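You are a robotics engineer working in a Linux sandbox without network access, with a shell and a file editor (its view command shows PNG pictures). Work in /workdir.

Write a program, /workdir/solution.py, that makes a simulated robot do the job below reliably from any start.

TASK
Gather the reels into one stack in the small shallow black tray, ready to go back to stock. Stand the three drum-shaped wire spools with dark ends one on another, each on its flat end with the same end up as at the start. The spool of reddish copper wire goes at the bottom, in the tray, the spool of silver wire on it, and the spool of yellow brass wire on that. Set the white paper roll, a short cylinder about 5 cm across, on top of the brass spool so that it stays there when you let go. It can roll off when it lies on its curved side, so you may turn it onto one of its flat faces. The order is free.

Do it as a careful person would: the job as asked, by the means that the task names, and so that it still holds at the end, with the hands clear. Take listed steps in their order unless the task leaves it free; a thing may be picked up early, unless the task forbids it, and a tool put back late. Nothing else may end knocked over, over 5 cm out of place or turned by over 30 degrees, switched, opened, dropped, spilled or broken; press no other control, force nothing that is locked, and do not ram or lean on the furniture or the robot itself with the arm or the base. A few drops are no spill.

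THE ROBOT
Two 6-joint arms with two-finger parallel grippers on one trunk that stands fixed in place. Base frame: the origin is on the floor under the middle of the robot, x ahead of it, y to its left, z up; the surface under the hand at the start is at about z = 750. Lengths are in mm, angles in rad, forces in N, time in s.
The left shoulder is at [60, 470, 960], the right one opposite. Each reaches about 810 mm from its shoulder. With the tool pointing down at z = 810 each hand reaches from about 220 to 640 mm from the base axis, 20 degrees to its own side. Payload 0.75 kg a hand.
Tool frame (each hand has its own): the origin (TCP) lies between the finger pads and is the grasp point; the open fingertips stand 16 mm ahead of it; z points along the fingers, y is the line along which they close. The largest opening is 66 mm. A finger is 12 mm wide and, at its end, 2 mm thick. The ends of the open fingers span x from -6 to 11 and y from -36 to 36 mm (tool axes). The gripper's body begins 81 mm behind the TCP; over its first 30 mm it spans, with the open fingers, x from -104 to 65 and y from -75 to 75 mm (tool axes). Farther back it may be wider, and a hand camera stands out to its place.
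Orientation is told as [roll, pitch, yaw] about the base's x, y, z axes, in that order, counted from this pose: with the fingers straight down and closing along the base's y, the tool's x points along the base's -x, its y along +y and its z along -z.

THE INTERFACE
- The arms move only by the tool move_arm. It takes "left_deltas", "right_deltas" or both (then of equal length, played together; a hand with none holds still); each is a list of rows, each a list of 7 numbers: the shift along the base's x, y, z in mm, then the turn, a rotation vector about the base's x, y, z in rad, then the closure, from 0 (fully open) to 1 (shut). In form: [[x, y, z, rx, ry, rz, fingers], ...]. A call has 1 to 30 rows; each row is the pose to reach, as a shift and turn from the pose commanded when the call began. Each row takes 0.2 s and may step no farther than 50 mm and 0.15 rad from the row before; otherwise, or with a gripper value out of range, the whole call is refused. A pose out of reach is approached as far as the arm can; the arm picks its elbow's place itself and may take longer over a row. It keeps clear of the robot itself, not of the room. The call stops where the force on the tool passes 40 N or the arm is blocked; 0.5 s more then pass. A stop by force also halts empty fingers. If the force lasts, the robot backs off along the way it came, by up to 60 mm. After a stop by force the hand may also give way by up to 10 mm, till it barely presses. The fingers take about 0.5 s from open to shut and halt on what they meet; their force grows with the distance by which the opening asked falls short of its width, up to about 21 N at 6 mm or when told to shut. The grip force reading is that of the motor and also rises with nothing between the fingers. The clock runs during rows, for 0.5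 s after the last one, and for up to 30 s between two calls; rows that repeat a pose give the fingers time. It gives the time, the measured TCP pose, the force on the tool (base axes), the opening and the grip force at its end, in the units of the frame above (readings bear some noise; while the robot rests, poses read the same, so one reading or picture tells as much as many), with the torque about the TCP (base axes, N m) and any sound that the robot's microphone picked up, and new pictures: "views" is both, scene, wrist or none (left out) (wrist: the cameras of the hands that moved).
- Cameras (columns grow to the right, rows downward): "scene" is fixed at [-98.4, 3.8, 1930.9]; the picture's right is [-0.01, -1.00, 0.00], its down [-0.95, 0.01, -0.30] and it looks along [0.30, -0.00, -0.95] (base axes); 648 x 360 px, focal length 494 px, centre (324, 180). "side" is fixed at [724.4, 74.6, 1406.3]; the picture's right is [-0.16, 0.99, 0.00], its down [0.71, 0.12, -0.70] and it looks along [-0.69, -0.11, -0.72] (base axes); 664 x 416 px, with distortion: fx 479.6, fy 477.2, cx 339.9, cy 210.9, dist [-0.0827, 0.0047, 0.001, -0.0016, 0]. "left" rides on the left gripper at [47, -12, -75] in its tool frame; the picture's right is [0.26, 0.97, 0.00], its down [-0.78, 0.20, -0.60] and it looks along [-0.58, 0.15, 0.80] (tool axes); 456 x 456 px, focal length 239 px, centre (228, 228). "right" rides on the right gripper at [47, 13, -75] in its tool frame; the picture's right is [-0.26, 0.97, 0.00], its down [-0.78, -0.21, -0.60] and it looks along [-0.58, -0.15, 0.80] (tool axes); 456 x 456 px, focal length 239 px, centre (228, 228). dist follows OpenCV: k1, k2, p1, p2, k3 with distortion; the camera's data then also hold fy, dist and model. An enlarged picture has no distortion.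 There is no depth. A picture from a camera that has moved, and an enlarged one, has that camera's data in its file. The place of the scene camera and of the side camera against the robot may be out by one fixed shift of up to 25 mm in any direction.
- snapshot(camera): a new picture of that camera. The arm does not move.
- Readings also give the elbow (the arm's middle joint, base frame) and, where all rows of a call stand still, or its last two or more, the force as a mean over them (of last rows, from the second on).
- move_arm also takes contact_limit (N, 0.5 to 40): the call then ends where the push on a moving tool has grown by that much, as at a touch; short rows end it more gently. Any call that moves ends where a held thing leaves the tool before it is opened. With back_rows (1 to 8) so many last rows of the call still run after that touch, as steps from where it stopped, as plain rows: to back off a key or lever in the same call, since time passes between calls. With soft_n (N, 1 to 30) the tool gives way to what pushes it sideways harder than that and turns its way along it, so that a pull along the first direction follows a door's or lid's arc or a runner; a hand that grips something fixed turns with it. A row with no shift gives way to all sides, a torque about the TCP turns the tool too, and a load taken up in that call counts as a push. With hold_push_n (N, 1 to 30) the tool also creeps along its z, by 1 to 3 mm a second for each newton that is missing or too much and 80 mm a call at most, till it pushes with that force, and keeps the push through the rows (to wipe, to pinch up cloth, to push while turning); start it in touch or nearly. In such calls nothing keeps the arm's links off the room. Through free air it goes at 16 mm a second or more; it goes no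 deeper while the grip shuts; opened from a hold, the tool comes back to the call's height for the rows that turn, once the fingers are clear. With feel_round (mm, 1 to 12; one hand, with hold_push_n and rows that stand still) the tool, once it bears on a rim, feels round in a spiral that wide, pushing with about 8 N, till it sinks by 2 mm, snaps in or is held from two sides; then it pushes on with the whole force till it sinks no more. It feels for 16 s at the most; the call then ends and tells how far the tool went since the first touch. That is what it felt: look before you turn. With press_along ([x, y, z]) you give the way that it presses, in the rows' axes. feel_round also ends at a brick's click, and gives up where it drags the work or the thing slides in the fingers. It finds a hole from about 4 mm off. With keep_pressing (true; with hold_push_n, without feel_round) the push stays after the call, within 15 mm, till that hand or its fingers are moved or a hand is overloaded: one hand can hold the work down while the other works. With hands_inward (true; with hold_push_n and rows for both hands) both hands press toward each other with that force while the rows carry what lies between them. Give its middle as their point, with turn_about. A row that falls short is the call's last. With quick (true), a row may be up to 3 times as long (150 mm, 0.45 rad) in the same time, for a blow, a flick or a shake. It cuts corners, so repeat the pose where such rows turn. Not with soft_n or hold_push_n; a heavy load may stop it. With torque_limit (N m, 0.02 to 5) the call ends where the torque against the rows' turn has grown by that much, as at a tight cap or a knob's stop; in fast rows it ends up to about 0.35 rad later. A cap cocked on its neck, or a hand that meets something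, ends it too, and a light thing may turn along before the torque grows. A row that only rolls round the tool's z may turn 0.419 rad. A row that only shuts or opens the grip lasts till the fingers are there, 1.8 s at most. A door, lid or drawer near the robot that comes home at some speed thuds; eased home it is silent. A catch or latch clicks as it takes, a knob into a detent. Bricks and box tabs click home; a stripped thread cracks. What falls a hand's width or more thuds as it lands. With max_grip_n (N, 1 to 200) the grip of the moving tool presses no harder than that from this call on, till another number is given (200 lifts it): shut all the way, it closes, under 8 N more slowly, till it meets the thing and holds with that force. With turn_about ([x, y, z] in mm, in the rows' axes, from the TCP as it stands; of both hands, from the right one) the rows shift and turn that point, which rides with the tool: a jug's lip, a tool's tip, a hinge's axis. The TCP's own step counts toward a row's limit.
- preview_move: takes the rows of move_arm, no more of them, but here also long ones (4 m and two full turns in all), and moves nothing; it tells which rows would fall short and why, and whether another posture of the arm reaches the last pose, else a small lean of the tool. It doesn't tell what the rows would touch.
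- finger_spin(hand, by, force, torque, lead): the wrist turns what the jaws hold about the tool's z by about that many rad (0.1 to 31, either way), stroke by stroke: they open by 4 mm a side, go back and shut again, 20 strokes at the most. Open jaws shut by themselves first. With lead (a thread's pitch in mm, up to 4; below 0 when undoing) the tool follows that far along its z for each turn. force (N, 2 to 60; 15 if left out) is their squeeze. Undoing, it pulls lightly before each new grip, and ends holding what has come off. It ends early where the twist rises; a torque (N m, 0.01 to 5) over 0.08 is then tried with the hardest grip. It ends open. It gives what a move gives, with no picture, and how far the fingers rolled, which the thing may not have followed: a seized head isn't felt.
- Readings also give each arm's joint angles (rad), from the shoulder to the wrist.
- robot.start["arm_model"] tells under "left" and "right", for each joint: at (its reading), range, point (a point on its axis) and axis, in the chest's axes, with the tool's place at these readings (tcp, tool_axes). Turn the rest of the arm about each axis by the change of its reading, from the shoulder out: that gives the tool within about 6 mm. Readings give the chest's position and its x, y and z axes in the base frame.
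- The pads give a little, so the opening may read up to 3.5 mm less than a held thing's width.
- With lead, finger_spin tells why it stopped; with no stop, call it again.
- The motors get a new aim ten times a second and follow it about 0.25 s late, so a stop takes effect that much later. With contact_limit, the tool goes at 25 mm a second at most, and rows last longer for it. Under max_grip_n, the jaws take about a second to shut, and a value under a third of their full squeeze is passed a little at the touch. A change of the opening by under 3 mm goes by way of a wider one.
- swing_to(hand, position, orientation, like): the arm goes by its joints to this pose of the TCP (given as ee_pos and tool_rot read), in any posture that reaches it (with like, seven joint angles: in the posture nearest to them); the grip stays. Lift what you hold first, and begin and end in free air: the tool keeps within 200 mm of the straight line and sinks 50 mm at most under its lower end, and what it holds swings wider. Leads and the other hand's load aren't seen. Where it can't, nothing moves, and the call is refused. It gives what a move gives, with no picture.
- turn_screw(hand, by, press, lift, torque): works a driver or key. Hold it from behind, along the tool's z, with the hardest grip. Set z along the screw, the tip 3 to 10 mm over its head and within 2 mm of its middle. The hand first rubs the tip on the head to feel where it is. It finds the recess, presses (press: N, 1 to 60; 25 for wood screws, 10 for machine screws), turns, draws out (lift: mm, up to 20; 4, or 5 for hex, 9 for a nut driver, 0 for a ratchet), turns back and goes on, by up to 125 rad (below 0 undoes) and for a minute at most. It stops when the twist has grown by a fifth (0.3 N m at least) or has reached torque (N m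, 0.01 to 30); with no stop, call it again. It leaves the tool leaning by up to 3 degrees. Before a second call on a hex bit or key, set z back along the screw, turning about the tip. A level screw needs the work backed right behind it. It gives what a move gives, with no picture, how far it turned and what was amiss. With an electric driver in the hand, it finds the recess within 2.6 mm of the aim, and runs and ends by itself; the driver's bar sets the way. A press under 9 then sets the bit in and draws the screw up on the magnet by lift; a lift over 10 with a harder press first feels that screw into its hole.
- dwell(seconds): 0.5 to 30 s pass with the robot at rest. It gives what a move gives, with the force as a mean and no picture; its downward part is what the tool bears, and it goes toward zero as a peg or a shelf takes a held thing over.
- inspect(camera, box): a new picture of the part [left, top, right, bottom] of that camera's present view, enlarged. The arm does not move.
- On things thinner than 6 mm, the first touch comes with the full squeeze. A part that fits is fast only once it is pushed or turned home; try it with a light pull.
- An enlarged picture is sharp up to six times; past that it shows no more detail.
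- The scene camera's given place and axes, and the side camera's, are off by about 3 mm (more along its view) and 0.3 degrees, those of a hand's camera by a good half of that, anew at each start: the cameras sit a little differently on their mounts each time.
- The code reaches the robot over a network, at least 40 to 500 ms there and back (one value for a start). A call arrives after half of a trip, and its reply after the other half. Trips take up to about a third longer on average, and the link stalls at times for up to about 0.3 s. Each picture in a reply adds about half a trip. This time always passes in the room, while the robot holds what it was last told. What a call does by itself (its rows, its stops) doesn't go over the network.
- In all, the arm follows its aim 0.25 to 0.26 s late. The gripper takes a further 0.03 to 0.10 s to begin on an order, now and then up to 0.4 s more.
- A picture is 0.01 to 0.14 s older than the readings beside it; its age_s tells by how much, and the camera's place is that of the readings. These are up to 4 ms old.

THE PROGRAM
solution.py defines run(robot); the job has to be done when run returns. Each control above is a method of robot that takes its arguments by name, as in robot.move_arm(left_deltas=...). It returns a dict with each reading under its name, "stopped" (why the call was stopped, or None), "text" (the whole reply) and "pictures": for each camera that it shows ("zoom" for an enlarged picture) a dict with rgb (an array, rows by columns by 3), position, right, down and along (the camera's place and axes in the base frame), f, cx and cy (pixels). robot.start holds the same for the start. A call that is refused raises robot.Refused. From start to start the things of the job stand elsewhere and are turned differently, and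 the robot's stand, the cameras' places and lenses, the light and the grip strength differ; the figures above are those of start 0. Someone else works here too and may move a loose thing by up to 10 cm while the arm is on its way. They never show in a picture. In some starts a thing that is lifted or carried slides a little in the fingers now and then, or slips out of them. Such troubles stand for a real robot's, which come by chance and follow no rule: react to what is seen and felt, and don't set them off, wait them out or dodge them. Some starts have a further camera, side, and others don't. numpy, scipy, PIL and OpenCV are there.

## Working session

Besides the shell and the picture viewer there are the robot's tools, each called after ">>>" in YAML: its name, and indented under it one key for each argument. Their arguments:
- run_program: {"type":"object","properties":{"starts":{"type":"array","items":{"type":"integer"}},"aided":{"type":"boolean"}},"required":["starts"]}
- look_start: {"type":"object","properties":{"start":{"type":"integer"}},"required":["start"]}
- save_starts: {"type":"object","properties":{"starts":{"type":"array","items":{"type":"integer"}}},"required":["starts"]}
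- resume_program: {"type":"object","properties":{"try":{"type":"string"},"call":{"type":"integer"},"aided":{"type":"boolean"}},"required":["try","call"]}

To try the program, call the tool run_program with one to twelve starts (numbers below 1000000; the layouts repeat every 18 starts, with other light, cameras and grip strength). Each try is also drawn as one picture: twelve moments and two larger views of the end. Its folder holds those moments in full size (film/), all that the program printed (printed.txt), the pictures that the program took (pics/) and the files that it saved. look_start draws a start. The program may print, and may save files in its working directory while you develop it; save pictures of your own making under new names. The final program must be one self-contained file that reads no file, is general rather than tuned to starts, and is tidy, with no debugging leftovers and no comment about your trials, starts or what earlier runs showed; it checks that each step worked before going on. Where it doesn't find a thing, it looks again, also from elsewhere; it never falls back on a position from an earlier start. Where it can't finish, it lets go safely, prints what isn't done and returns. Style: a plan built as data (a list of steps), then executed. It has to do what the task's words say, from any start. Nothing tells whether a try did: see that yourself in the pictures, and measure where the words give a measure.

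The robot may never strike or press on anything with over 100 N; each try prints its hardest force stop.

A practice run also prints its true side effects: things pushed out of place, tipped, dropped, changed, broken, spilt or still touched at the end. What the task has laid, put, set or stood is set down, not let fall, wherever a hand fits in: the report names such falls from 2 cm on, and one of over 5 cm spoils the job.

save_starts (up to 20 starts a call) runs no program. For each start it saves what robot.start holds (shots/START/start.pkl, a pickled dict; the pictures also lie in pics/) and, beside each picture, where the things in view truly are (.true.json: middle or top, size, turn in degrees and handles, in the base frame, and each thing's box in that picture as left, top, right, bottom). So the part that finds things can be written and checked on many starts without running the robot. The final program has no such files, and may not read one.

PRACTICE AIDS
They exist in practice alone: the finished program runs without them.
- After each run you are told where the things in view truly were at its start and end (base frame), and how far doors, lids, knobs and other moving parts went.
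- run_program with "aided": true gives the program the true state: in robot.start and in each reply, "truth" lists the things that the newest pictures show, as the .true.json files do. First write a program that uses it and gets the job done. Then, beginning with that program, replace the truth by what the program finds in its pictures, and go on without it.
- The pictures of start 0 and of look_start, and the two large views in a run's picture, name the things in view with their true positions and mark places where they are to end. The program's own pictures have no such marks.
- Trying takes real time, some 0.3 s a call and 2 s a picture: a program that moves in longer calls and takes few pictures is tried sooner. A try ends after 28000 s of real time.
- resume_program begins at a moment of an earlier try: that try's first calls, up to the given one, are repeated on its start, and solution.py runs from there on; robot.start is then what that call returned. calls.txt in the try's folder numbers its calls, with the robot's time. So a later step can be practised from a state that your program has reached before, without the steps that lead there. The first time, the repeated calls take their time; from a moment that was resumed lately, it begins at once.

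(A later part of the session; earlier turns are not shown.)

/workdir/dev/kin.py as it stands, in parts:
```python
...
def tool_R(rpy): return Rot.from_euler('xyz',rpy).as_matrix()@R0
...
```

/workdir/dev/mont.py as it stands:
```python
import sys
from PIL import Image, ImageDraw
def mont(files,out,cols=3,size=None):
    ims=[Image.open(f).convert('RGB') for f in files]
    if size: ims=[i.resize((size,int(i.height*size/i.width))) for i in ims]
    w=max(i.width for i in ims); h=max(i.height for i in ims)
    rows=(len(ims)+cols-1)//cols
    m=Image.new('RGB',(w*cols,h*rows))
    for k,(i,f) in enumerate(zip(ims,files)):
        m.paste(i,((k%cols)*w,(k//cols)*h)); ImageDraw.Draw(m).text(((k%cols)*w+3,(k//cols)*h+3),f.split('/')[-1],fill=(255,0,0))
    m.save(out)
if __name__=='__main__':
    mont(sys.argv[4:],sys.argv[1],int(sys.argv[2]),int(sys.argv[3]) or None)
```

>>> run_program:
  starts: [1,5]
  aided: true

```text
start 1: the program ran to its end; ended at 104 s after 127 calls; force stops 0; side effects: none; picture: runs/003_start1/film.png
truly, at the start (base frame, mm): copper wire spool middle [220.0, -8.0, 763.0], turned 102.0 degrees; black tray top [393.0, -23.0, 754.0], turned -93.0 degrees; silver wire spool middle [279.0, -104.0, 763.0], turned 35.0 degrees; brass wire spool middle [317.0, 156.0, 763.0], turned -117.0 degrees; tag roll middle [306.0, -332.0, 775.0], turned 130.0 degrees; black tray middle [393.0, -23.0, 758.0], turned -93.0 degrees; bench scale tare button middle [499.0, -195.0, 769.0], slid to -0.0 (shut 0.0, open 2.0); coin middle [472.0, -12.0, 751.0], turned -90.0 degrees; malachite wrapped pendant middle [470.0, 215.0, 754.0], turned -90.0 degrees; coin middle [498.0, -35.0, 751.0], turned -20.0 degrees; coin middle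 [526.0, -8.0, 751.0], turned 50.0 degrees; rubber stamp middle [585.0, 5.0, 789.0], turned 0.0 degrees; box lid middle [545.0, 265.0, 797.0], turned -90.0 degrees; bench scale middle [585.0, -140.0, 759.0], turned -90.0 degrees; gift box middle [545.0, 265.0, 773.0], turned -90.0 degrees; order card middle [605.0, 115.0, 751.0], turned -90.0 degrees
truly, at the end (base frame, mm): copper wire spool middle [220.0, -8.0, 763.0], turned 102.0 degrees; black tray top [393.0, -23.0, 754.0], turned -93.0 degrees; silver wire spool middle [279.0, -104.0, 763.0], turned 35.0 degrees; brass wire spool middle [317.0, 156.0, 763.0], turned -117.0 degrees; tag roll middle [306.0, -332.0, 775.0], turned 130.0 degrees; cash box key middle [491.0, -409.0, 796.0], turned to 0.0 degrees (shut 0.0, open 90.0); garnet wrapped pendant middle [476.0, 359.0, 754.0], turned -90.0 degrees; rose quartz wrapped pendant middle [470.0, 330.0, 754.0], turned -90.0 degrees; lid of the cash box middle [562.0, -405.0, 828.0], turned to -0.0 degrees (shut 0.0, open 100.0); water jug middle [560.0, 415.0, 822.0], turned 110.0 degrees; turquoise wrapped pendant middle [472.0, 478.0, 754.0], turned -90.0 degrees; box lid middle [545.0, 265.0, 797.0], turned -90.0 degrees; malachite wrapped pendant middle [470.0, 215.0, 754.0], turned -90.0 degrees; cash box middle [558.0, -405.0, 777.0], turned -90.0 degrees; jewellery brush middle [490.0, 560.0, 767.0], turned -90.0 degrees; bench scale tare button middle [499.0, -195.0, 769.0], slid to -0.0 (shut 0.0, open 2.0)
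truly, parts that move: bench scale tare button slides from 0 (shut) to 2 (open) mm: -0 at the start, -0 to -0 on the way, -0 at the end; cash box key turns from 0 (shut) to 90 (open) degrees: 0 at the start, 0 to 0 on the way, 0 at the end; lid of the cash box turns from 0 (shut) to 100 (open) degrees: -0 at the start, -0 to -0 on the way, -0 at the end; turntable switch turns from -12 (shut) to 12 (open) degrees: -12 at the start, -12 to -12 on the way, -12 at the end
rad; no clear posture reaches the last pose from here; it does with the tool turned by [-0.192, 0.192, 0.0] rad about th
PV 230 1.57 0.25 right hand would fall short: row 2, 3, 4 (row 2: the arm would meet the robot's body; short by 8.0 mm and 0.0 rad; no clear posture reaches the last pose from here; it does with the tool turned by [-0.192, 0.175, 0.052] rad about 
PV 230 -2.6 -0.25 right hand would fall short: row 1, 2, 3, 4 (row 1: joint 6 at its end (1 is at the shoulder); short by 64.0 mm and 0.628 rad; no clear posture reaches the last pose from here; it does with the tool turned by [-0.14, 0.227, 0.0] r
PV 230 -2.6 0 right hand would fall short: row 1, 2, 3, 4 (row 1: joint 6 at its end (1 is at the shoulder); short by 60.0 mm and 0.576 rad; no clear posture reaches the last pose from here; it does with the tool turned by [0.227, 0.14, 0.0] ra
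PV 230 -2.6 0.25 right hand would fall short: row 1, 2, 3, 4 (row 1: joint 6 at its end (1 is at the shoulder); short by 56.0 mm and 0.541 rad; another posture of the arm reaches the last pose)
PV 245 0 -0.25 every row is in reach
PV 245 0 0 every row is in reach
PV 245 0 0.25 right hand would fall short: row 4 (row 4: the arm would meet the robot's body; short by 6.0 mm and 0.0 rad; no clear posture reaches the last pose from here; it does with the tool turned by [-0.175, 0.192, -0.052] rad about the b
PV 245 0.6 -0.25 every row is in reach
PV 245 0.6 0 every row is in reach
PV 245 0.6 0.25 every row is in reach
PV 245 1.1 -0.25 every row is in reach
PV 245 1.1 0 every row is in reach
PV 245 1.1 0.25 right hand would fall short: row 3, 4 (row 3: the arm would meet the robot's body; short by 6.0 mm and 0.0 rad; no clear posture reaches the last pose from here; it does with the tool turned by [-0.227, 0.122, 0.0] rad about the b
PV 245 1.57 -0.25 every row is in reach
PV 245 1.57 0 every row is in reach
PV 245 1.57 0.25 every row is in reach
PV 245 -2.6 -0.25 right hand would fall short: row 1, 2, 3, 4 (row 1: joint 6 at its end (1 is at the shoulder); short by 61.0 mm and 0.593 rad; another posture of the arm reaches the last pose)
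PV 245 -2.6 0 right hand would fall short: row 1, 2, 3, 4 (row 1: joint 6 at its end (1 is at the shoulder); short by 56.0 mm and 0.541 rad; another posture of the arm reaches the last pose)
PV 245 -2.6 0.25 right hand would fall short: row 1, 2, 3, 4 (row 1: joint 6 at its end (1 is at the shoulder); short by 53.0 mm and 0.524 rad; another posture of the arm reaches the last pose)

start 5: the program ran to its end; ended at 133 s after 127 calls; force stops 0; side effects: none; picture: runs/003_start5/film.png
truly, at the start (base frame, mm): copper wire spool middle [337.0, -15.0, 763.0], turned -55.0 degrees; black tray top [454.0, -120.0, 754.0], turned 92.0 degrees; silver wire spool middle [313.0, -156.0, 763.0], turned 63.0 degrees; brass wire spool middle [372.0, 96.0, 763.0], turned 24.0 degrees; tag roll middle [455.0, -296.0, 775.0], turned -69.0 degrees; black tray middle [454.0, -120.0, 758.0], turned 92.0 degrees; coin middle [522.0, -12.0, 751.0], turned -90.0 degrees; bench scale tare button middle [549.0, -195.0, 769.0], slid to -0.0 (shut 0.0, open 2.0); malachite wrapped pendant middle [520.0, 215.0, 754.0], turned -90.0 degrees; coin middle [548.0, -35.0, 751.0], turned -20.0 degrees; coin middle [576.0, -8.0, 751.0], turned 50.0 degrees; cash box key middle [541.0, -409.0, 796.0], turned to 0.0 degrees (shut 0.0, open 90.0); rubber stamp middle [635.0, 5.0, 789.0], turned 0.0 degrees; box lid middle [595.0, 265.0, 797.0], turned -90.0 degrees; lid of the cash box middle [612.0, -405.0, 828.0], turned to -0.0 degrees (shut 0.0, open 100.0); gift box middle [595.0, 265.0, 773.0], turned -90.0 degrees
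truly, at the end (base frame, mm): copper wire spool middle [337.0, -15.0, 763.0], turned -55.0 degrees; black tray top [454.0, -120.0, 754.0], turned 92.0 degrees; silver wire spool middle [313.0, -156.0, 763.0], turned 63.0 degrees; brass wire spool middle [372.0, 96.0, 763.0], turned 24.0 degrees; tag roll middle [455.0, -296.0, 775.0], turned -69.0 degrees; cash box key middle [541.0, -409.0, 796.0], turned to 0.0 degrees (shut 0.0, open 90.0); lid of the cash box middle [612.0, -405.0, 828.0], turned to -0.0 degrees (shut 0.0, open 100.0); turquoise wrapped pendant middle [522.0, 477.0, 754.0], turned -90.0 degrees; garnet wrapped pendant middle [526.0, 359.0, 754.0], turned -90.0 degrees; rose quartz wrapped pendant middle [520.0, 330.0, 754.0], turned -90.0 degrees; jewellery brush middle [540.0, 560.0, 767.0], turned -90.0 degrees; bench scale tare button middle [549.0, -195.0, 769.0], slid to -0.0 (shut 0.0, open 2.0); water jug middle [610.0, 415.0, 822.0], turned 110.0 degrees; cash box middle [608.0, -405.0, 777.0], turned -90.0 degrees; black tray middle [454.0, -120.0, 758.0], turned 92.0 degrees; malachite wrapped pendant middle [520.0, 215.0, 754.0], turned -90.0 degrees
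truly, parts that move: bench scale tare button slides from 0 (shut) to 2 (open) mm: -0 at the start, -0 to -0 on the way, -0 at the end; cash box key turns from 0 (shut) to 90 (open) degrees: 0 at the start, 0 to 0 on the way, 0 at the end; lid of the cash box turns from 0 (shut) to 100 (open) degrees: -0 at the start, -0 to -0 on the way, -0 at the end; turntable switch turns from -12 (shut) to 12 (open) degrees: -12 at the start, -12 to -12 on the way, -12 at the end
rad; no clear posture reaches the last pose from here; it does with the tool turned by [-0.192, 0.192, 0.0] rad about th
PV 230 1.57 0.25 right hand would fall short: row 2, 3, 4 (row 2: the arm would meet the robot's body; short by 9.0 mm and 0.0 rad; no clear posture reaches the last pose from here; it does with the tool turned by [-0.192, 0.175, 0.052] rad about 
PV 230 -2.6 -0.25 right hand would fall short: row 1, 2, 3, 4 (row 1: joint 6 at its end (1 is at the shoulder); short by 64.0 mm and 0.628 rad; no clear posture reaches the last pose from here; it does with the tool turned by [0.052, 0.244, 0.035]
PV 230 -2.6 0 right hand would fall short: row 1, 2, 3, 4 (row 1: joint 6 at its end (1 is at the shoulder); short by 59.0 mm and 0.576 rad; no clear posture reaches the last pose from here; it does with the tool turned by [0.227, 0.14, 0.0] ra
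PV 230 -2.6 0.25 right hand would fall short: row 1, 2, 3, 4 (row 1: joint 6 at its end (1 is at the shoulder); short by 55.0 mm and 0.541 rad; another posture of the arm reaches the last pose)
PV 245 0 -0.25 every row is in reach
PV 245 0 0 every row is in reach
PV 245 0 0.25 right hand would fall short: row 4 (row 4: the arm would meet the robot's body; short by 8.0 mm and 0.0 rad; no clear posture reaches the last pose from here; it does with the tool turned by [-0.175, 0.192, -0.052] rad about the b
PV 245 0.6 -0.25 every row is in reach
PV 245 0.6 0 every row is in reach
PV 245 0.6 0.25 every row is in reach
PV 245 1.1 -0.25 every row is in reach
PV 245 1.1 0 every row is in reach
PV 245 1.1 0.25 right hand would fall short: row 3, 4 (row 3: the arm would meet the robot's body; short by 8.0 mm and 0.0 rad; no clear posture reaches the last pose from here; it does with the tool turned by [-0.227, 0.122, 0.0] rad about the b
PV 245 1.57 -0.25 every row is in reach
PV 245 1.57 0 every row is in reach
PV 245 1.57 0.25 every row is in reach
PV 245 -2.6 -0.25 right hand would fall short: row 1, 2, 3, 4 (row 1: joint 6 at its end (1 is at the shoulder); short by 61.0 mm and 0.593 rad; another posture of the arm reaches the last pose)
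PV 245 -2.6 0 right hand would fall short: row 1, 2, 3, 4 (row 1: joint 6 at its end (1 is at the shoulder); short by 56.0 mm and 0.541 rad; another posture of the arm reaches the last pose)
PV 245 -2.6 0.25 right hand would fall short: row 1, 2, 3, 4 (row 1: joint 6 at its end (1 is at the shoulder); short by 52.0 mm and 0.506 rad; another posture of the arm reaches the last pose)
```

```bash
cd /workdir/runs; grep '^PV' 003_start1/printed.txt | grep -v ' -2.6 ' | sed -E 's/right hand would fall short: //; s/; no clear.*//; s/every row is in reach/ok/; s/the arm would meet the robot.s body; short by/body/; s/ and 0.0 rad//' | paste - - - ; grep -v '^PV' 003_start1/printed.txt | sed -E 's/ gap .*//; s/ wire spool//' | head -64; ls 003_start1/pics/*.png | xargs -n1 basename | tr '\n' ' '
```

```text
PV 200 0 -0.25 ok	PV 200 0 0 row 3, 4 (row 3: body 5.0 mm	PV 200 0 0.25 row 2, 3, 4 (row 2: body 9.0 mm
PV 200 0.6 -0.25 row 2, 3, 4 (row 2: body 44.0 mm	PV 200 0.6 0 row 2, 3, 4 (row 2: body 46.0 mm	PV 200 0.6 0.25 row 2, 3, 4 (row 2: body 47.0 mm
PV 200 1.1 -0.25 row 2, 3, 4 (row 2: body 46.0 mm	PV 200 1.1 0 row 2, 3, 4 (row 2: body 46.0 mm	PV 200 1.1 0.25 row 2, 3, 4 (row 2: body 47.0 mm
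PV 200 1.57 -0.25 row 2, 3, 4 (row 2: body 45.0 mm	PV 200 1.57 0 row 2, 3, 4 (row 2: body 45.0 mm	PV 200 1.57 0.25 row 2, 3, 4 (row 2: body 48.0 mm
PV 215 0 -0.25 ok	PV 215 0 0 ok	PV 215 0 0.25 row 3, 4 (row 3: body 5.0 mm
PV 215 0.6 -0.25 row 3, 4 (row 3: body 16.0 mm	PV 215 0.6 0 row 2, 3, 4 (row 2: body 17.0 mm	PV 215 0.6 0.25 row 2, 3, 4 (row 2: body 24.0 mm
PV 215 1.1 -0.25 row 2, 3, 4 (row 2: body 41.0 mm	PV 215 1.1 0 row 2, 3, 4 (row 2: body 38.0 mm	PV 215 1.1 0.25 row 2, 3, 4 (row 2: body 38.0 mm
PV 215 1.57 -0.25 row 2, 3, 4 (row 2: body 37.0 mm	PV 215 1.57 0 row 2, 3, 4 (row 2: body 37.0 mm	PV 215 1.57 0.25 row 2, 3, 4 (row 2: body 39.0 mm
PV 230 0 -0.25 ok	PV 230 0 0 ok	PV 230 0 0.25 row 4 (row 4: body 6.0 mm
PV 230 0.6 -0.25 ok	PV 230 0.6 0 row 4 (row 4: body 15.0 mm	PV 230 0.6 0.25 row 3, 4 (row 3: body 15.0 mm
PV 230 1.1 -0.25 row 3, 4 (row 3: body 10.0 mm	PV 230 1.1 0 row 2, 3, 4 (row 2: body 6.0 mm	PV 230 1.1 0.25 row 2, 3, 4 (row 2: body 14.0 mm
PV 230 1.57 -0.25 row 2, 3, 4 (row 2: body 6.0 mm	PV 230 1.57 0 row 2, 3, 4 (row 2: body 3.0 mm	PV 230 1.57 0.25 row 2, 3, 4 (row 2: body 8.0 mm
PV 245 0 -0.25 ok	PV 245 0 0 ok	PV 245 0 0.25 row 4 (row 4: body 6.0 mm
PV 245 0.6 -0.25 ok	PV 245 0.6 0 ok	PV 245 0.6 0.25 ok
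PV 245 1.1 -0.25 ok	PV 245 1.1 0 ok	PV 245 1.1 0.25 row 3, 4 (row 3: body 6.0 mm
PV 245 1.57 -0.25 ok	PV 245 1.57 0 ok	PV 245 1.57 0.25 ok
park right t 2.2 cmd [ 300. -380. 1000.] err [2.7 2.1 2.5] rot [0.6 0.9 0.2] F [11.1, 5.0, 1.9]
brass/obl left t 4.2 cmd [234.7 256.6 893. ] err [-1.1 -0.7  3. ] rot [0.2 1.2 0.3] F [7.1, -11.5, -2.3]
brass/high left t 5.7 cmd [317. 156. 883.] err [-3.   2.   4.3] rot [-0.8  0.7 -0. ] F [-8.9, 10.5, -0.2]
brass/low left t 6.7 cmd [317. 156. 828.] err [ 0.1 -0.7  9.9] rot [-0.9  0.3  0.1] F [1.3, -1.4, 6.2]
   dwell [317.0, 155.6, 836.4] [-0.014, -0.009, -0.883]
   dwell [316.6, 155.9, 835.9] [-0.014, -0.007, -0.883]
brass/tilt left t 12.1 cmd [317. 156. 838.] err [-3.1  3.  -4.5] rot [ 0.7  1.6 -0.7] F [7.9, -12.2, -6.6]
brass/yaw left t 13.9 cmd [317. 156. 838.] err [-3.6  2.5  6.5] rot [-0.8 -0.5 -0.7] F [-9.1, 10.0, 1.8]
brass/up left t 15.5 cmd [298.  179.2 923. ] err [-2.4  2.  -7.6] rot [0.7 1.8 0.3] F [0.6, -2.2, -8.5]
copper/obl left t 16.8 cmd [178.7 115.3 893. ] err [1.  2.9 9.2] rot [-0.5  0.8  0.3] F [-0.8, 1.6, 4.7]
copper/high left t 18.4 cmd [220.  -8. 883.] err [-0.7  4.5  5.6] rot [-0.2  1.   0.1] F [-5.7, 16.2, -0.7]
copper/low left t 19.4 cmd [220.  -8. 828.] err [1.5 0.1 9.9] rot [-0.5  0.8  0.2] F [2.1, -2.2, 4.9]
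   dwell [221.2, -7.6, 836.4] [-0.016, -0.002, -1.245]
   dwell [221.0, -7.1, 835.9] [-0.016, -0.002, -1.245]
copper/tilt left t 24.7 cmd [220.  -8. 838.] err [ 1.1  4.4 -9.7] rot [1.5 1.6 0.1] F [7.6, -16.9, -6.1]
copper/yaw left t 26.9 cmd [220.  -8. 838.] err [-2.3  3.3  5.7] rot [-0.7 -0.3 -0.6] F [-6.4, 17.3, 1.1]
copper/up left t 28.9 cmd [210.5  20.4 923. ] err [ -0.2   0.7 -14.2] rot [1.4 1.4 0.2] F [2.5, -8.4, -5.8]
black tray/obl left t 30.3 cmd [320.2  84.7 888. ] err [-2.3  0.5 -0.5] rot [ 0.2  1.4 -0. ] F [6.1, -7.8, 2.1]
black tray/high left t 31.8 cmd [393. -23. 878.] err [-5.4  5.6  2.8] rot [ 0.2  1.2 -0.5] F [-10.0, 14.5, 1.2]
black tray/low left t 32.8 cmd [393. -23. 823.] err [-0.8  0.2  8.1] rot [-0.5  0.7 -0.5] F [1.0, -2.9, 5.1]
   dwell [391.8, -22.6, 829.8] [-0.017, -0.501, -0.978]
   dwell [391.7, -22.5, 829.3] [-0.017, -0.499, -0.978]
black tray/up left t 38.2 cmd [376.2   1.9 918. ] err [ -2.    0.  -17.8] rot [ 1.   1.8 -0.8] F [9.7, -15.7, -4.1]
park left t 41.2 cmd [ 330.  380. 1000.] err [ 2.1 -2.7  1.2] rot [-0.9  1.4 -0.3] F [11.3, -3.5, 0.0]
fing left t 42.5 cmd [300. 330. 880.] err [-1.6  2.2  9.3] rot [-1.2 -0.2  0.2] F [-5.4, 3.8, 2.4]
f25 left pos [297.5, 331.1, 886.9] F [-8.9, 5.5, 1.8]
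f100 left pos [297.6, 331.0, 886.9] F [-2.7, 1.7, 2.8]
f0 left pos [297.7, 331.0, 886.9] F [-1.9, -0.3, 0.0]
park left t 49.6 cmd [ 330.  380. 1000.] err [-1.7  0.5 -3.9] rot [-0.3  2.  -0. ] F [1.8, -2.6, -8.5]
silver/obl right t 51.6 cmd [ 212.3 -215.6  893. ] err [-0.9 -5.4  5.6] rot [ 0.3  0.9 -0.2] F [-5.3, -9.7, 0.3]
silver/high right t 53.1 cmd [ 279. -104.  883.] err [-0.7 -4.6  3.5] rot [ 0.6  0.8 -0.1] F [-6.5, -11.5, 0.1]
silver/low right t 54.1 cmd [ 279. -104.  828.] err [ 1.7 -1.1  7.4] rot [ 0.8  0.6 -0.3] F [1.6, 1.8, 5.2]
   dwell [280.3, -105.9, 833.5] [0.015, -0.005, 1.028]
   dwell [280.0, -106.2, 833.0] [0.015, -0.005, 1.028]
silver/tilt right t 59.5 cmd [ 279. -104.  838.] err [-1.8 -4.  -7.7] rot [-1.2  1.6  0.1] F [6.9, 12.0, -6.5]
silver/yaw right t 61.5 cmd [ 279. -104.  838.] err [-2.  -2.6  4.2] rot [ 0.4 -0.3  0.5] F [-8.3, -12.5, 1.6]
silver/up right t 63.3 cmd [ 263.6 -129.7  923. ] err [-1.1 -1.8 -8. ] rot [-0.8  1.4 -0.2] F [3.0, 8.1, -5.8]
tag roll/obl right t 65.5 cmd [ 192.6 -395.6  905. ] err [-0.3  1.1  6.2] rot [0.7 0.6 0.4] F [8.8, 6.6, -0.1]
tag roll/high right t 67.0 cmd [ 306. -332.  895.] err [-4.3 -3.2  5.1] rot [0.7 0.7 0.2] F [-8.4, -4.9, 0.7]
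tag roll/low right t 68.0 cmd [ 306. -332.  840.] err [ 1.4  0.6 10.3] rot [ 1.1  0.2 -0.1] F [2.2, 0.4, 6.5]
   dwell [307.0, -331.4, 848.9] [0.018, -0.005, 0.51]
   dwell [306.6, -331.5, 848.6] [0.018, -0.003, 0.51]
tag roll/tilt right t 73.4 cmd [ 306. -332.  850.] err [-1.7 -0.2  1.8] rot [-0.   1.6  0.2] F [9.3, 6.5, -4.9]
tag roll/yaw right t 74.8 cmd [ 306. -332.  850.] err [-3.3 -0.8  6.3] rot [ 0.7 -0.5  0.6] F [-9.0, -5.1, 1.7]
tag roll/up right t 76.0 cmd [ 279.8 -346.7  935. ] err [-5.6 -0.5 -2.6] rot [ 0.2  1.3 -0.1] F [0.0, 1.7, -8.2]
black tray/obl right t 78.0 cmd [ 315.3 -127.3  888. ] err [-1.  -3.4  1.8] rot [ 0.4  0.7 -0.6] F [-7.5, -10.8, -0.7]
black tray/high right t 79.5 cmd [393. -23. 878.] err [-2.2 -2.9 -0.6] rot [ 0.3  0.9 -0.1] F [-13.3, -18.6, -2.2]
black tray/low right t 80.5 cmd [393. -23. 823.] err [0.6 0.4 5.1] rot [ 0.6  0.7 -0.2] F [2.1, 3.9, 4.3]
   dwell [393.4, -22.8, 826.6] [0.016, 0.0, 0.927]
   dwell [393.2, -22.8, 825.7] [0.014, 0.0, 0.927]
black tray/tilt right t 85.8 cmd [393. -23. 833.] err [ -3.6  -3.4 -18.1] rot [-1.4  2.1  0.4] F [10.6, 16.2, -5.1]
black tray/yaw right t 87.7 cmd [393. -23. 833.] err [-2.8 -2.   1.1] rot [ 0.3 -0.2  0.4] F [-14.2, -17.8, 1.3]
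black tray/up right t 89.5 cmd [375.1 -47.1 918. ] err [ -1.9   0.4 -17.2] rot [-0.8  1.8 -0. ] F [13.4, 19.2, -0.7]
park right t 92.0 cmd [ 330. -380. 1000.] err [1.2 5.3 1.7] rot [0.6 0.9 0.3] F [12.2, 3.8, 2.3]
fing right t 93.4 cmd [ 300. -330.  880.] err [-4.8 -1.7  6.2] rot [ 0.8  0.2 -0.1] F [-8.7, -6.4, 1.0]
f25 right pos [295.2, -330.4, 884.8] F [-7.6, -4.2, 1.5]
f100 right pos [295.3, -330.1, 884.9] F [-7.6, -3.6, 2.3]
f0 right pos [295.7, -329.9, 884.7] F [-6.7, -3.3, 2.4]
park right t 99.5 cmd [ 330. -380. 1000.] err [-4.1  2.3 -4.6] rot [ 0.1  2.  -0.1] F [0.3, 0.8, -8.4]
000_left.png 000_right.png 000_scene.png 000_side.png 002_left.png 003_zoom.png 004_left.png 006_left.png 010_left.png 011_left.png 013_left.png 015_zoom.png 016_left.png 017_left.png 021_left.png 022_left.png 025_left.png 026_zoom.png 027_left.png 028_left.png 035_left.png 036_zoom.png 037_left.png 038_left.png 039_left.png 041_scene.png 042_right.png 043_zoom.png 044_right.png 045_right.png 049_right.png 050_right.png 053_right.png 054_zoom.png 055_right.png 057_right.png 061_right.png 062_right.png 064_right.png 066_zoom.png 067_right.png 068_right.png 072_right.png 073_right.png 077_right.png 078_zoom.png 079_right.png 080_right.png 081_right.png 083_scene.png 
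```

```bash
cd /workdir/runs/003_start1/pics; python3 /workdir/dev/mont.py /workdir/view/a.png 3 0 003_zoom.png 015_zoom.png 043_zoom.png 054_zoom.png 057_right.png 026_zoom.png 035_left.png 037_left.png 038_left.png
```

```text
(no output)
```

View /workdir/view/a.png

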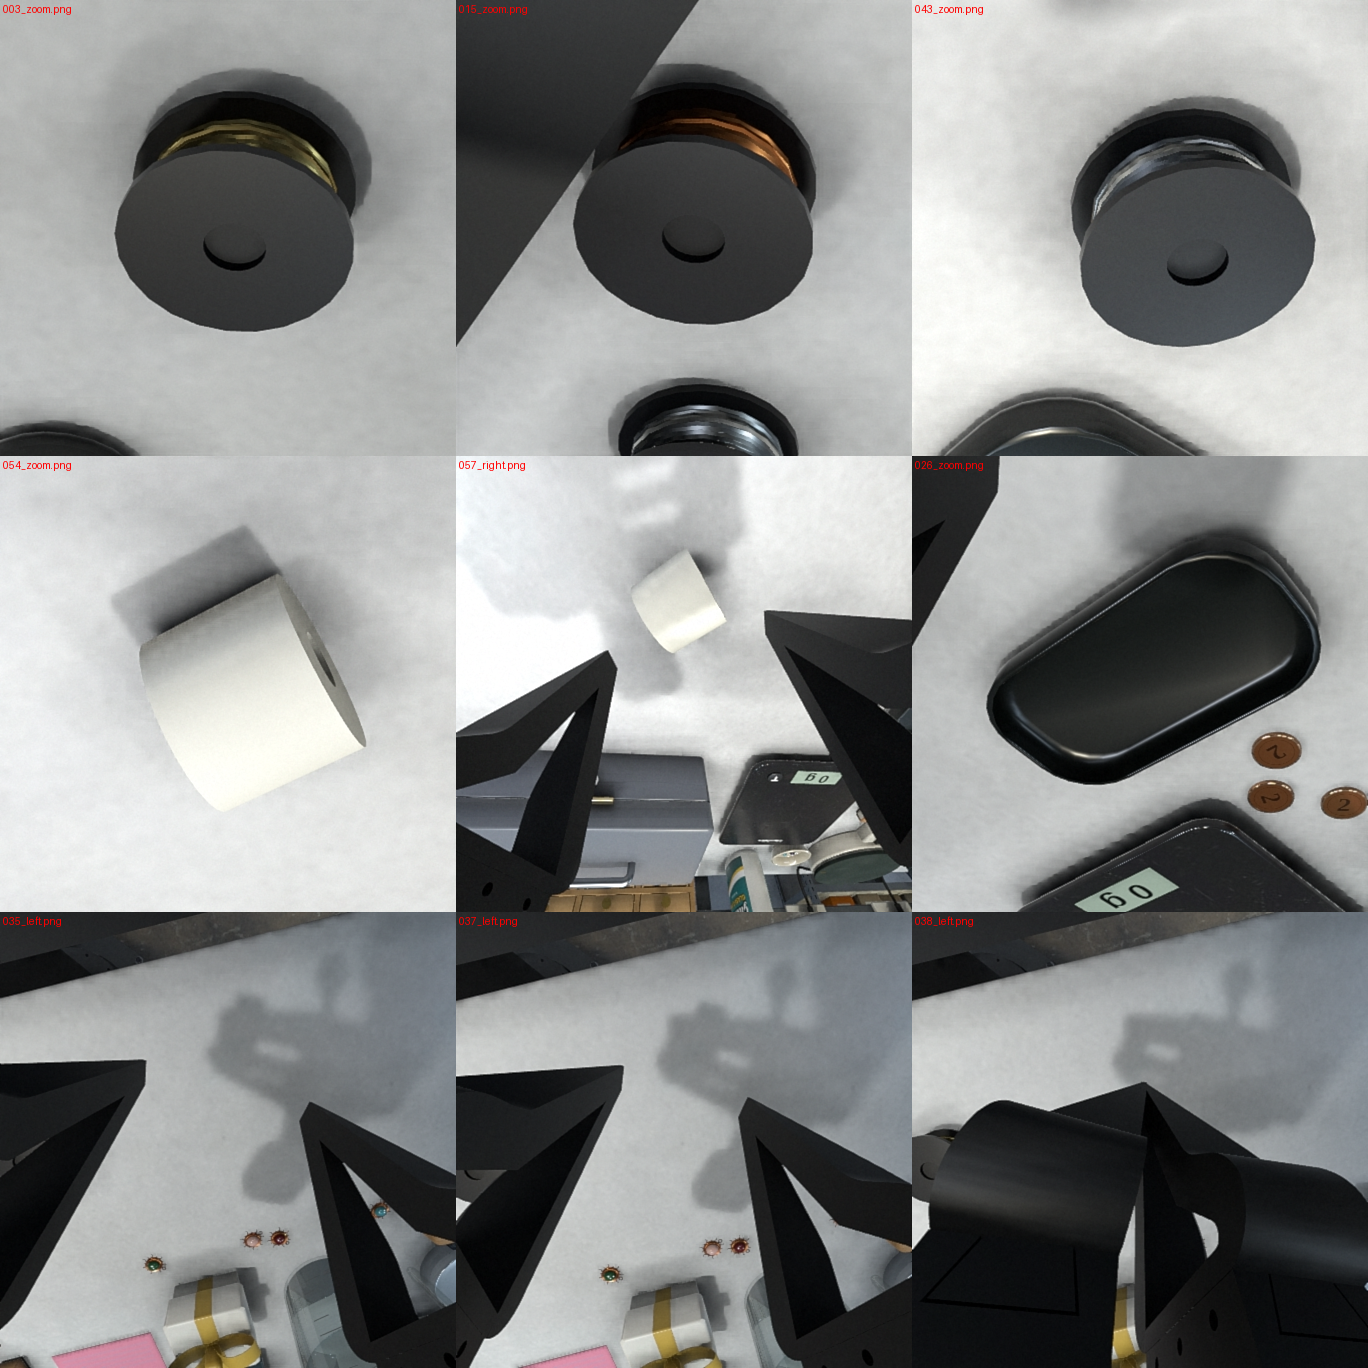

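```bash
cd /workdir; cat > dev/fit0.py <<'E'
"""scratch fitter, for measuring shapes"""
import numpy as np, cv2, pickle, sys
sys.path.insert(0,'/workdir/dev')
from kin import *
from scipy.optimize import least_squares
np.set_printoptions(suppress=True,linewidth=200,precision=2)
def cam(p):
    A=np.array([p['right'],p['down'],p['along']]); A=Rot.from_matrix(A).as_matrix()
    return np.array(p['position']),A,p['f'],np.array([p['cx'],p['cy']])-.5
def proj(c,X):
    Y=(X-c[0])@c[1].T; return c[3]+c[2]*Y[...,:2]/Y[...,2:]
def load(d): return pickle.load(open(f'/workdir/runs/{d}/log.pkl','rb'))
E
cat > dev/an2.py <<'E'
from fit0 import *
# finger outline: enlarge with a grid to read the corner points
log=load('003_start1'); 
ims=[]
for tag,r in log:
    if tag in('fing','f25'):
        h='left' if 'left' in r['pictures'] else 'right'
        p=r['pictures'][h]; c=cam(p); P=np.array(r[h+'_ee_pos']); R=tool_R(r[h+'_tool_rot']); g=r[h+'_finger_gap']
        print(tag,h,g,'cam in tool',R.T@(c[0]-P),(c[1]@R).round(4).tolist())
        if h=='right' : continue
        im=np.clip((p['rgb']/255.)**.5*255,0,255).astype(np.uint8); im=cv2.resize(im,None,fx=1.5,fy=1.5,interpolation=cv2.INTER_CUBIC)
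        for s in(-1,1):
            for X,col in (([6,s*g/2,16],(255,0,0)),([-6,s*g/2,16],(0,255,0)),([6,s*(g/2+2),16],(0,0,255)),([0,s*g/2,0],(255,255,0))):
                u=(proj(c,P+R@X)+.5)*1.5-.5; cv2.circle(im,tuple(int(round(a)) for a in u),2,col,-1)
        for k in range(0,456,50): cv2.line(im,(int(k*1.5),0),(int(k*1.5),8),(255,0,0)); cv2.line(im,(0,int(k*1.5)),(8,int(k*1.5)),(255,0,0))
        ims.append(im)
cv2.imwrite('/workdir/view/a.png',np.hstack(ims)[...,::-1])
E
cd dev; python3 an2.py
```

```text
fing left 66.1 cam in tool [ 47.47 -11.99 -76.12] [[0.2564, 0.9666, -0.0005], [-0.7768, 0.2058, -0.5951], [-0.5751, 0.153, 0.8036]]
f25 left 50.2 cam in tool [ 47.38 -11.99 -76.29] [[0.2568, 0.9665, 0.0009], [-0.7757, 0.2066, -0.5963], [-0.5765, 0.1524, 0.8027]]
fing right 66.1 cam in tool [ 48.18  12.4  -75.61] [[-0.2551, 0.9669, 0.0004], [-0.7767, -0.2047, -0.5957], [-0.5759, -0.1523, 0.8032]]
f25 right 50.2 cam in tool [ 47.89  12.05 -76.2 ] [[-0.256, 0.9667, -0.0006], [-0.776, -0.2059, -0.5962], [-0.5765, -0.1521, 0.8028]]
```

View /workdir/view/a.png

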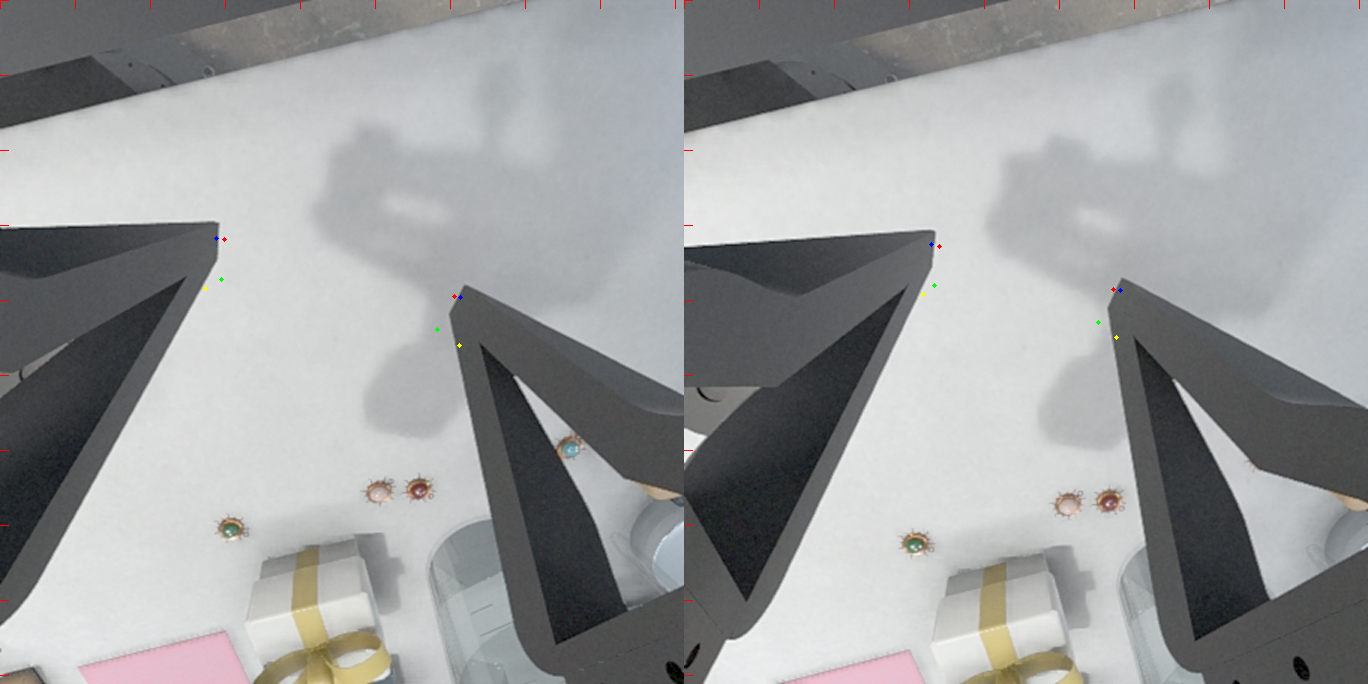

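```bash
cd /workdir/dev; cat > an3.py <<'E'
from fit0 import *
from scipy.ndimage import map_coordinates, gaussian_filter
def line(g,a,b,rng=9):
    a=np.array(a,float);b=np.array(b,float)
    for rng in (rng,3):
        t=(b-a)/np.linalg.norm(b-a); n=np.array([-t[1],t[0]]); s=np.linspace(0,1,30); P=a+s[:,None]*(b-a)
        o=np.arange(-rng,rng+.01,.25); Q=P[:,None]+o[None,:,None]*n
        v=map_coordinates(g,[Q[...,1],Q[...,0]],order=1); d=np.abs(np.gradient(gaussian_filter(v,(0,2)),axis=1)); k=d.argmax(1); r=o[k]
        f=least_squares(lambda x:x[0]+x[1]*s-r,[np.median(r),0],loss='cauchy',f_scale=.3).x
        a,b=a+f[0]*n,b+(f[0]+f[1])*n
    return np.cross(np.r_[a,1],np.r_[b,1])
def X(l,m): p=np.cross(l,m); return p[:2]/p[2]
out=[]
for s in range(18):
    st=pickle.load(open(f'../shots/{s}/start.pkl','rb'))
    for h in('left','right'):
        p=st['pictures'][h]; c=cam(p); P=np.array(st[h+'_ee_pos']); R=tool_R(st[h+'_tool_rot'])
        g=p['rgb'].mean(2)
        if h=='right': g=g[:,::-1]
        l1=line(g,(90,151),(138,150));l2=line(g,(148,156),(147,168));l3=line(g,(139,183),(100,242))
        m1=line(g,(360,219),(318,195));m2=line(g,(308,194),(303,205));m3=line(g,(303,220),(314,275))
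        ct=R.T@(c[0]-P); A=c[1]@R
        if h=='right': ct[1]*=-1
        pts=np.array([X(l1,l2),X(l2,l3),X(m1,m2),X(m2,m3)])
        out.append((h,ct,A,pts,st[h+'_finger_gap']))
        if s<9: print(s,h,ct.round(1),A[2].round(3),pts.round(1).ravel(),X(l1,l3).round(1),X(m1,m3).round(1))
pickle.dump(out,open('fing.pkl','wb'))
for h in('left','right'):
    print(h,np.mean([o[1] for o in out if o[0]==h],0),np.std([o[1] for o in out if o[0]==h],0),np.median([o[3].ravel() for o in out if o[0]==h],0),np.std([o[3].ravel() for o in out if o[0]==h],0))
    print(Rot.from_matrix([o[2] for o in out if o[0]==h]).mean().as_matrix().round(4).tolist())
E
python3 an3.py
```

```text
0 left [ 47.9 -12.4 -76.7] [-0.57  0.15  0.8 ] [154.3 148.8 154.3 148.9 307.7 188.2 297.9 207.7] [154.3 148.8] [292.1 180.2]
0 right [ 46.2 -12.8 -76.5] [-0.58 -0.15  0.8 ] [152.2 154.5 153.  158.7 303.  194.8 293.1 213.5] [155.2 154.6] [288.1 186.6]
1 left [ 46.7 -12.2 -76.6] [-0.58  0.15  0.8 ] [146.5 146.2 144.6 172.3 309.5 188.7 298.8 209. ] [159.3 145.7] [292.7 180.1]
1 right [ 47.3 -11.8 -76.2] [-0.57 -0.15  0.8 ] [147.4 153.  147.6 175.  303.9 193.2 294.  212. ] [159.9 152.3] [288.9 185.1]
2 left [ 47.  -11.6 -76.5] [-0.58  0.15  0.8 ] [151.3 152.8 149.3 177.1 306.8 192.2 296.9 212.3] [162.7 152.1] [291.2 183.7]
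2 right [ 46.9 -11.6 -76.4] [-0.58 -0.15  0.8 ] [152.3 145.8 150.7 170.7 310.7 186.8 300.4 207.4] [164.4 145.4] [294.3 178.6]
3 left [ 48.  -12.7 -76.6] [-0.58  0.15  0.8 ] [151.7 155.  151.6 156.5 308.  194.1 297.7 213. ] [152.5 154.9] [292.1 185.6]
3 right [ 46.2 -13.2 -76.1] [-0.58 -0.15  0.8 ] [151.  148.4 149.6 171.6 304.5 188.3 294.5 207.4] [162.2 147.9] [289.3 180.3]
4 left [ 46.9 -12.3 -76.2] [-0.58  0.15  0.8 ] [151.7 148.9 151.7 150.7 312.3 189.4 301.8 209.8] [152.7 148.9] [295.6 180.9]
4 right [ 47.8 -11.9 -76.3] [-0.58 -0.15  0.8 ] [145.6 152.7 145.6 153.8 303.  192.6 293.  212.1] [146.2 152.7] [287.5 184.3]
5 left [ 48.4 -12.8 -75.7] [-0.58  0.15  0.8 ] [151.5 146.1 150.  170.2 309.1 186.5 298.9 206.4] [163.1 146. ] [293.2 178.3]
5 right [ 46.4 -13.1 -76.4] [-0.58 -0.15  0.8 ] [151.4 150.5 151.4 151.  310.3 191.6 300.  211.4] [151.6 150.5] [294.4 183.3]
6 left [ 46.6 -12.4 -76.8] [-0.58  0.15  0.8 ] [151.7 148.8 150.8 172.2 308.4 189.1 298.1 208.6] [163.5 148.3] [292.4 180.8]
6 right [ 48.1 -12.2 -76.5] [-0.58 -0.15  0.8 ] [138.4 148.5 138.6 171.8 299.  190.3 299.3 189.7] [152.9 147.9] [299.4 190.5]
7 left [ 46.7 -13.  -76.5] [-0.58  0.15  0.8 ] [156.  149.5 155.9 150.8 309.8 188.6 299.9 208. ] [156.6 149.5] [294.2 180.5]
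7 right [ 48.4 -13.1 -76.7] [-0.58 -0.15  0.8 ] [162.2 151.9 173.4 129.6 303.4 192.3 293.8 211.7] [161.4 151.9] [288.5 184.2]
8 left [ 47.7 -12.  -76.4] [-0.58  0.15  0.8 ] [146.4 152.7 144.4 177.3 302.7 192.  292.7 212.3] [158.1 152. ] [287.1 183.5]
8 right [ 46.1 -12.2 -76.4] [-0.58 -0.15  0.8 ] [150.7 153.6 150.6 154.2 307.8 193.3 297.5 212.8] [151.  153.5] [291.9 184.9]
left [ 47.26 -12.49 -76.36] [0.54 0.53 0.27] [151.67 149.54 149.96 170.41 306.97 189.72 297.15 209.4 ] [ 3.32  3.63  3.58 11.14  2.5   2.93  2.29  2.69]
[[0.256, 0.9667, -0.0003], [-0.7757, 0.2052, -0.5968], [-0.5768, 0.153, 0.8024]]
right [ 47.09 -12.5  -76.38] [0.77 0.6  0.19] [151.91 150.5  151.05 156.44 305.86 191.69 296.19 211.12] [ 5.44  3.13  8.82 17.75  3.24  2.43  2.73  5.16]
[[-0.2561, 0.9666, -0.0003], [-0.7758, -0.2057, -0.5965], [-0.5766, -0.1525, 0.8026]]
```

```bash
cd /workdir/dev; cat > an4.py <<'E'
from fit0 import *
A=np.array([[0.256, 0.9667, -0.0003], [-0.7757, 0.2052, -0.5968], [-0.5768, 0.153, 0.8024]]); c=(np.array([47.2,-12.5,-76.4]),A,239.1,np.array([227.5,227.5]))
def tri(a,b):
    r=least_squares(lambda X:np.r_[proj(c,X*[1,-1,1])-a,proj(c,X)-b],[0,33,10.]); return r.x,r.fun
print('A',tri((151.2,150.2),(306.4,190.5))); print('B',tri((149.8,173.5),(296.7,210.2)))
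# shift with the opening gives depth as well
log=load('003_start1')
from an3 import line,X
for tag,r in log:
    if tag in('fing','f25') and 'left' in r['pictures']:
        g=r['pictures']['left']['rgb'].mean(2); d=np.array([21,6]) if tag=='f25' else np.array([0,0]); e=np.array([-18,-5]) if tag=='f25' else np.array([0,0])
        l1=line(g,np.array((50,150))+d,np.array((138,148))+d,5);l2=line(g,np.array((145,152))+d,np.array((144,168))+d,5);l3=line(g,np.array((139,183))+d,np.array((100,242))+d,8)
        m1=line(g,np.array((380,229))+e,np.array((318,195))+e,6);m2=line(g,np.array((308,194))+e,np.array((303,205))+e,5);m3=line(g,np.array((303,220))+e,np.array((314,275))+e,7)
        print(tag,r['left_finger_gap'],X(l1,l2),X(l2,l3),X(m1,m2),X(m2,m3))
        if tag=='fing':
            off=np.array([146.5,146.2])
            print('lines',[ (l/np.hypot(*l[:2])).round(4) for l in (l1,l3,m1,m3)])
            # direction of each edge: intersect the planes seen for both (mirrored) fingers
            K=np.array([[239.1,0,227.5],[0,239.1,227.5],[0,0,1]])
            for l,m in((l1,m1),(l2,m2),(l3,m3)):
                n1=(l@K@A)*[1,-1,1]; n2=m@K@A; t=np.cross(n1,n2); print(t/np.linalg.norm(t))
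E
python3 an4.py | tail -12
```

```text
8 left [ 47.7 -12.  -76.4] [-0.58  0.15  0.8 ] [146.4 152.7 144.4 177.3 302.7 192.  292.7 212.3] [158.1 152. ] [287.1 183.5]
8 right [ 46.1 -12.2 -76.4] [-0.58 -0.15  0.8 ] [150.7 153.6 150.6 154.2 307.8 193.3 297.5 212.8] [151.  153.5] [291.9 184.9]
left [ 47.26 -12.49 -76.36] [0.54 0.53 0.27] [151.67 149.54 149.96 170.41 306.97 189.72 297.15 209.4 ] [ 3.32  3.63  3.58 11.14  2.5   2.93  2.29  2.69]
[[0.256, 0.9667, -0.0003], [-0.7757, 0.2052, -0.5968], [-0.5768, 0.153, 0.8024]]
right [ 47.09 -12.5  -76.38] [0.77 0.6  0.19] [151.91 150.5  151.05 156.44 305.86 191.69 296.19 211.12] [ 5.44  3.13  8.82 17.75  3.24  2.43  2.73  5.16]
[[-0.2561, 0.9666, -0.0003], [-0.7758, -0.2057, -0.5965], [-0.5766, -0.1525, 0.8026]]
fing 66.1 [145.56 146.91] [145.   171.72] [309.45 188.49] [298.71 208.86]
lines [array([   0.03,    1.  , -151.44]), array([ -0.87,  -0.49, 210.16]), array([ 0.46, -0.89, 26.44]), array([ -0.98,   0.21, 249.48])]
[-0.19 -0.37  0.91]
[0.99 0.07 0.13]
[ 0.33 -0.09  0.94]
f25 50.2 [167.92 152.21] [164.89 177.54] [291.36 183.83] [281.59 204.99]
```

```bash
cd /workdir/dev; python3 an4.py | head -2; cat > an5.py <<'E'
from fit0 import *
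A=np.array([[0.256, 0.9667, -0.0003], [-0.7757, 0.2052, -0.5968], [-0.5768, 0.153, 0.8024]]); c0=np.array([47.2,-12.5,-76.4])
obs={66.1:[[145.56,146.91],[145.,171.72],[309.45,188.49],[298.71,208.86]],50.2:[[167.92,152.21],[164.89,177.54],[291.36,183.83],[281.59,204.99]]}
mean=[[151.2,150.2],[149.8,173.5],[306.4,190.5],[296.7,210.2]]
def res(x):
    a,b,d=x[:3],x[3:6],x[6:9]; r=[]
    for g,o,dd in[(66.1,obs[66.1],d),(50.2,obs[50.2],d),(66.0,mean,0)]:
        c=(c0+dd,A,239.1,np.array([227.5,227.5])); s=np.array([0,g/2,0])
        P=np.array([(a+s)*[1,-1,1],(b+s)*[1,-1,1],a+s,b+s]); r+=list((proj(c,P)-o).ravel())
    return r
r=least_squares(res,[8,0,16,0,0,16,0,0,0.]); print(r.x,r.fun)
E
python3 an5.py
```

```text
A (array([ 8.7 , 33.33, 16.91]), array([-0.16,  0.65,  0.18, -0.72]))
B (array([-1.  , 32.99, 15.9 ]), array([-0.23,  0.97,  0.25, -1.06]))
[ 8.99  0.15 16.35 -1.02 -0.09 15.82 -2.38  1.13  3.63] [ 0.38  0.19 -0.32  0.62 -0.11 -0.23  0.05 -0.18 -0.47  0.31  0.1  -0.41  0.2  -0.05  0.19 -0.32  0.01  0.55 -0.08  1.14  0.42 -0.78  0.11 -0.97]
```

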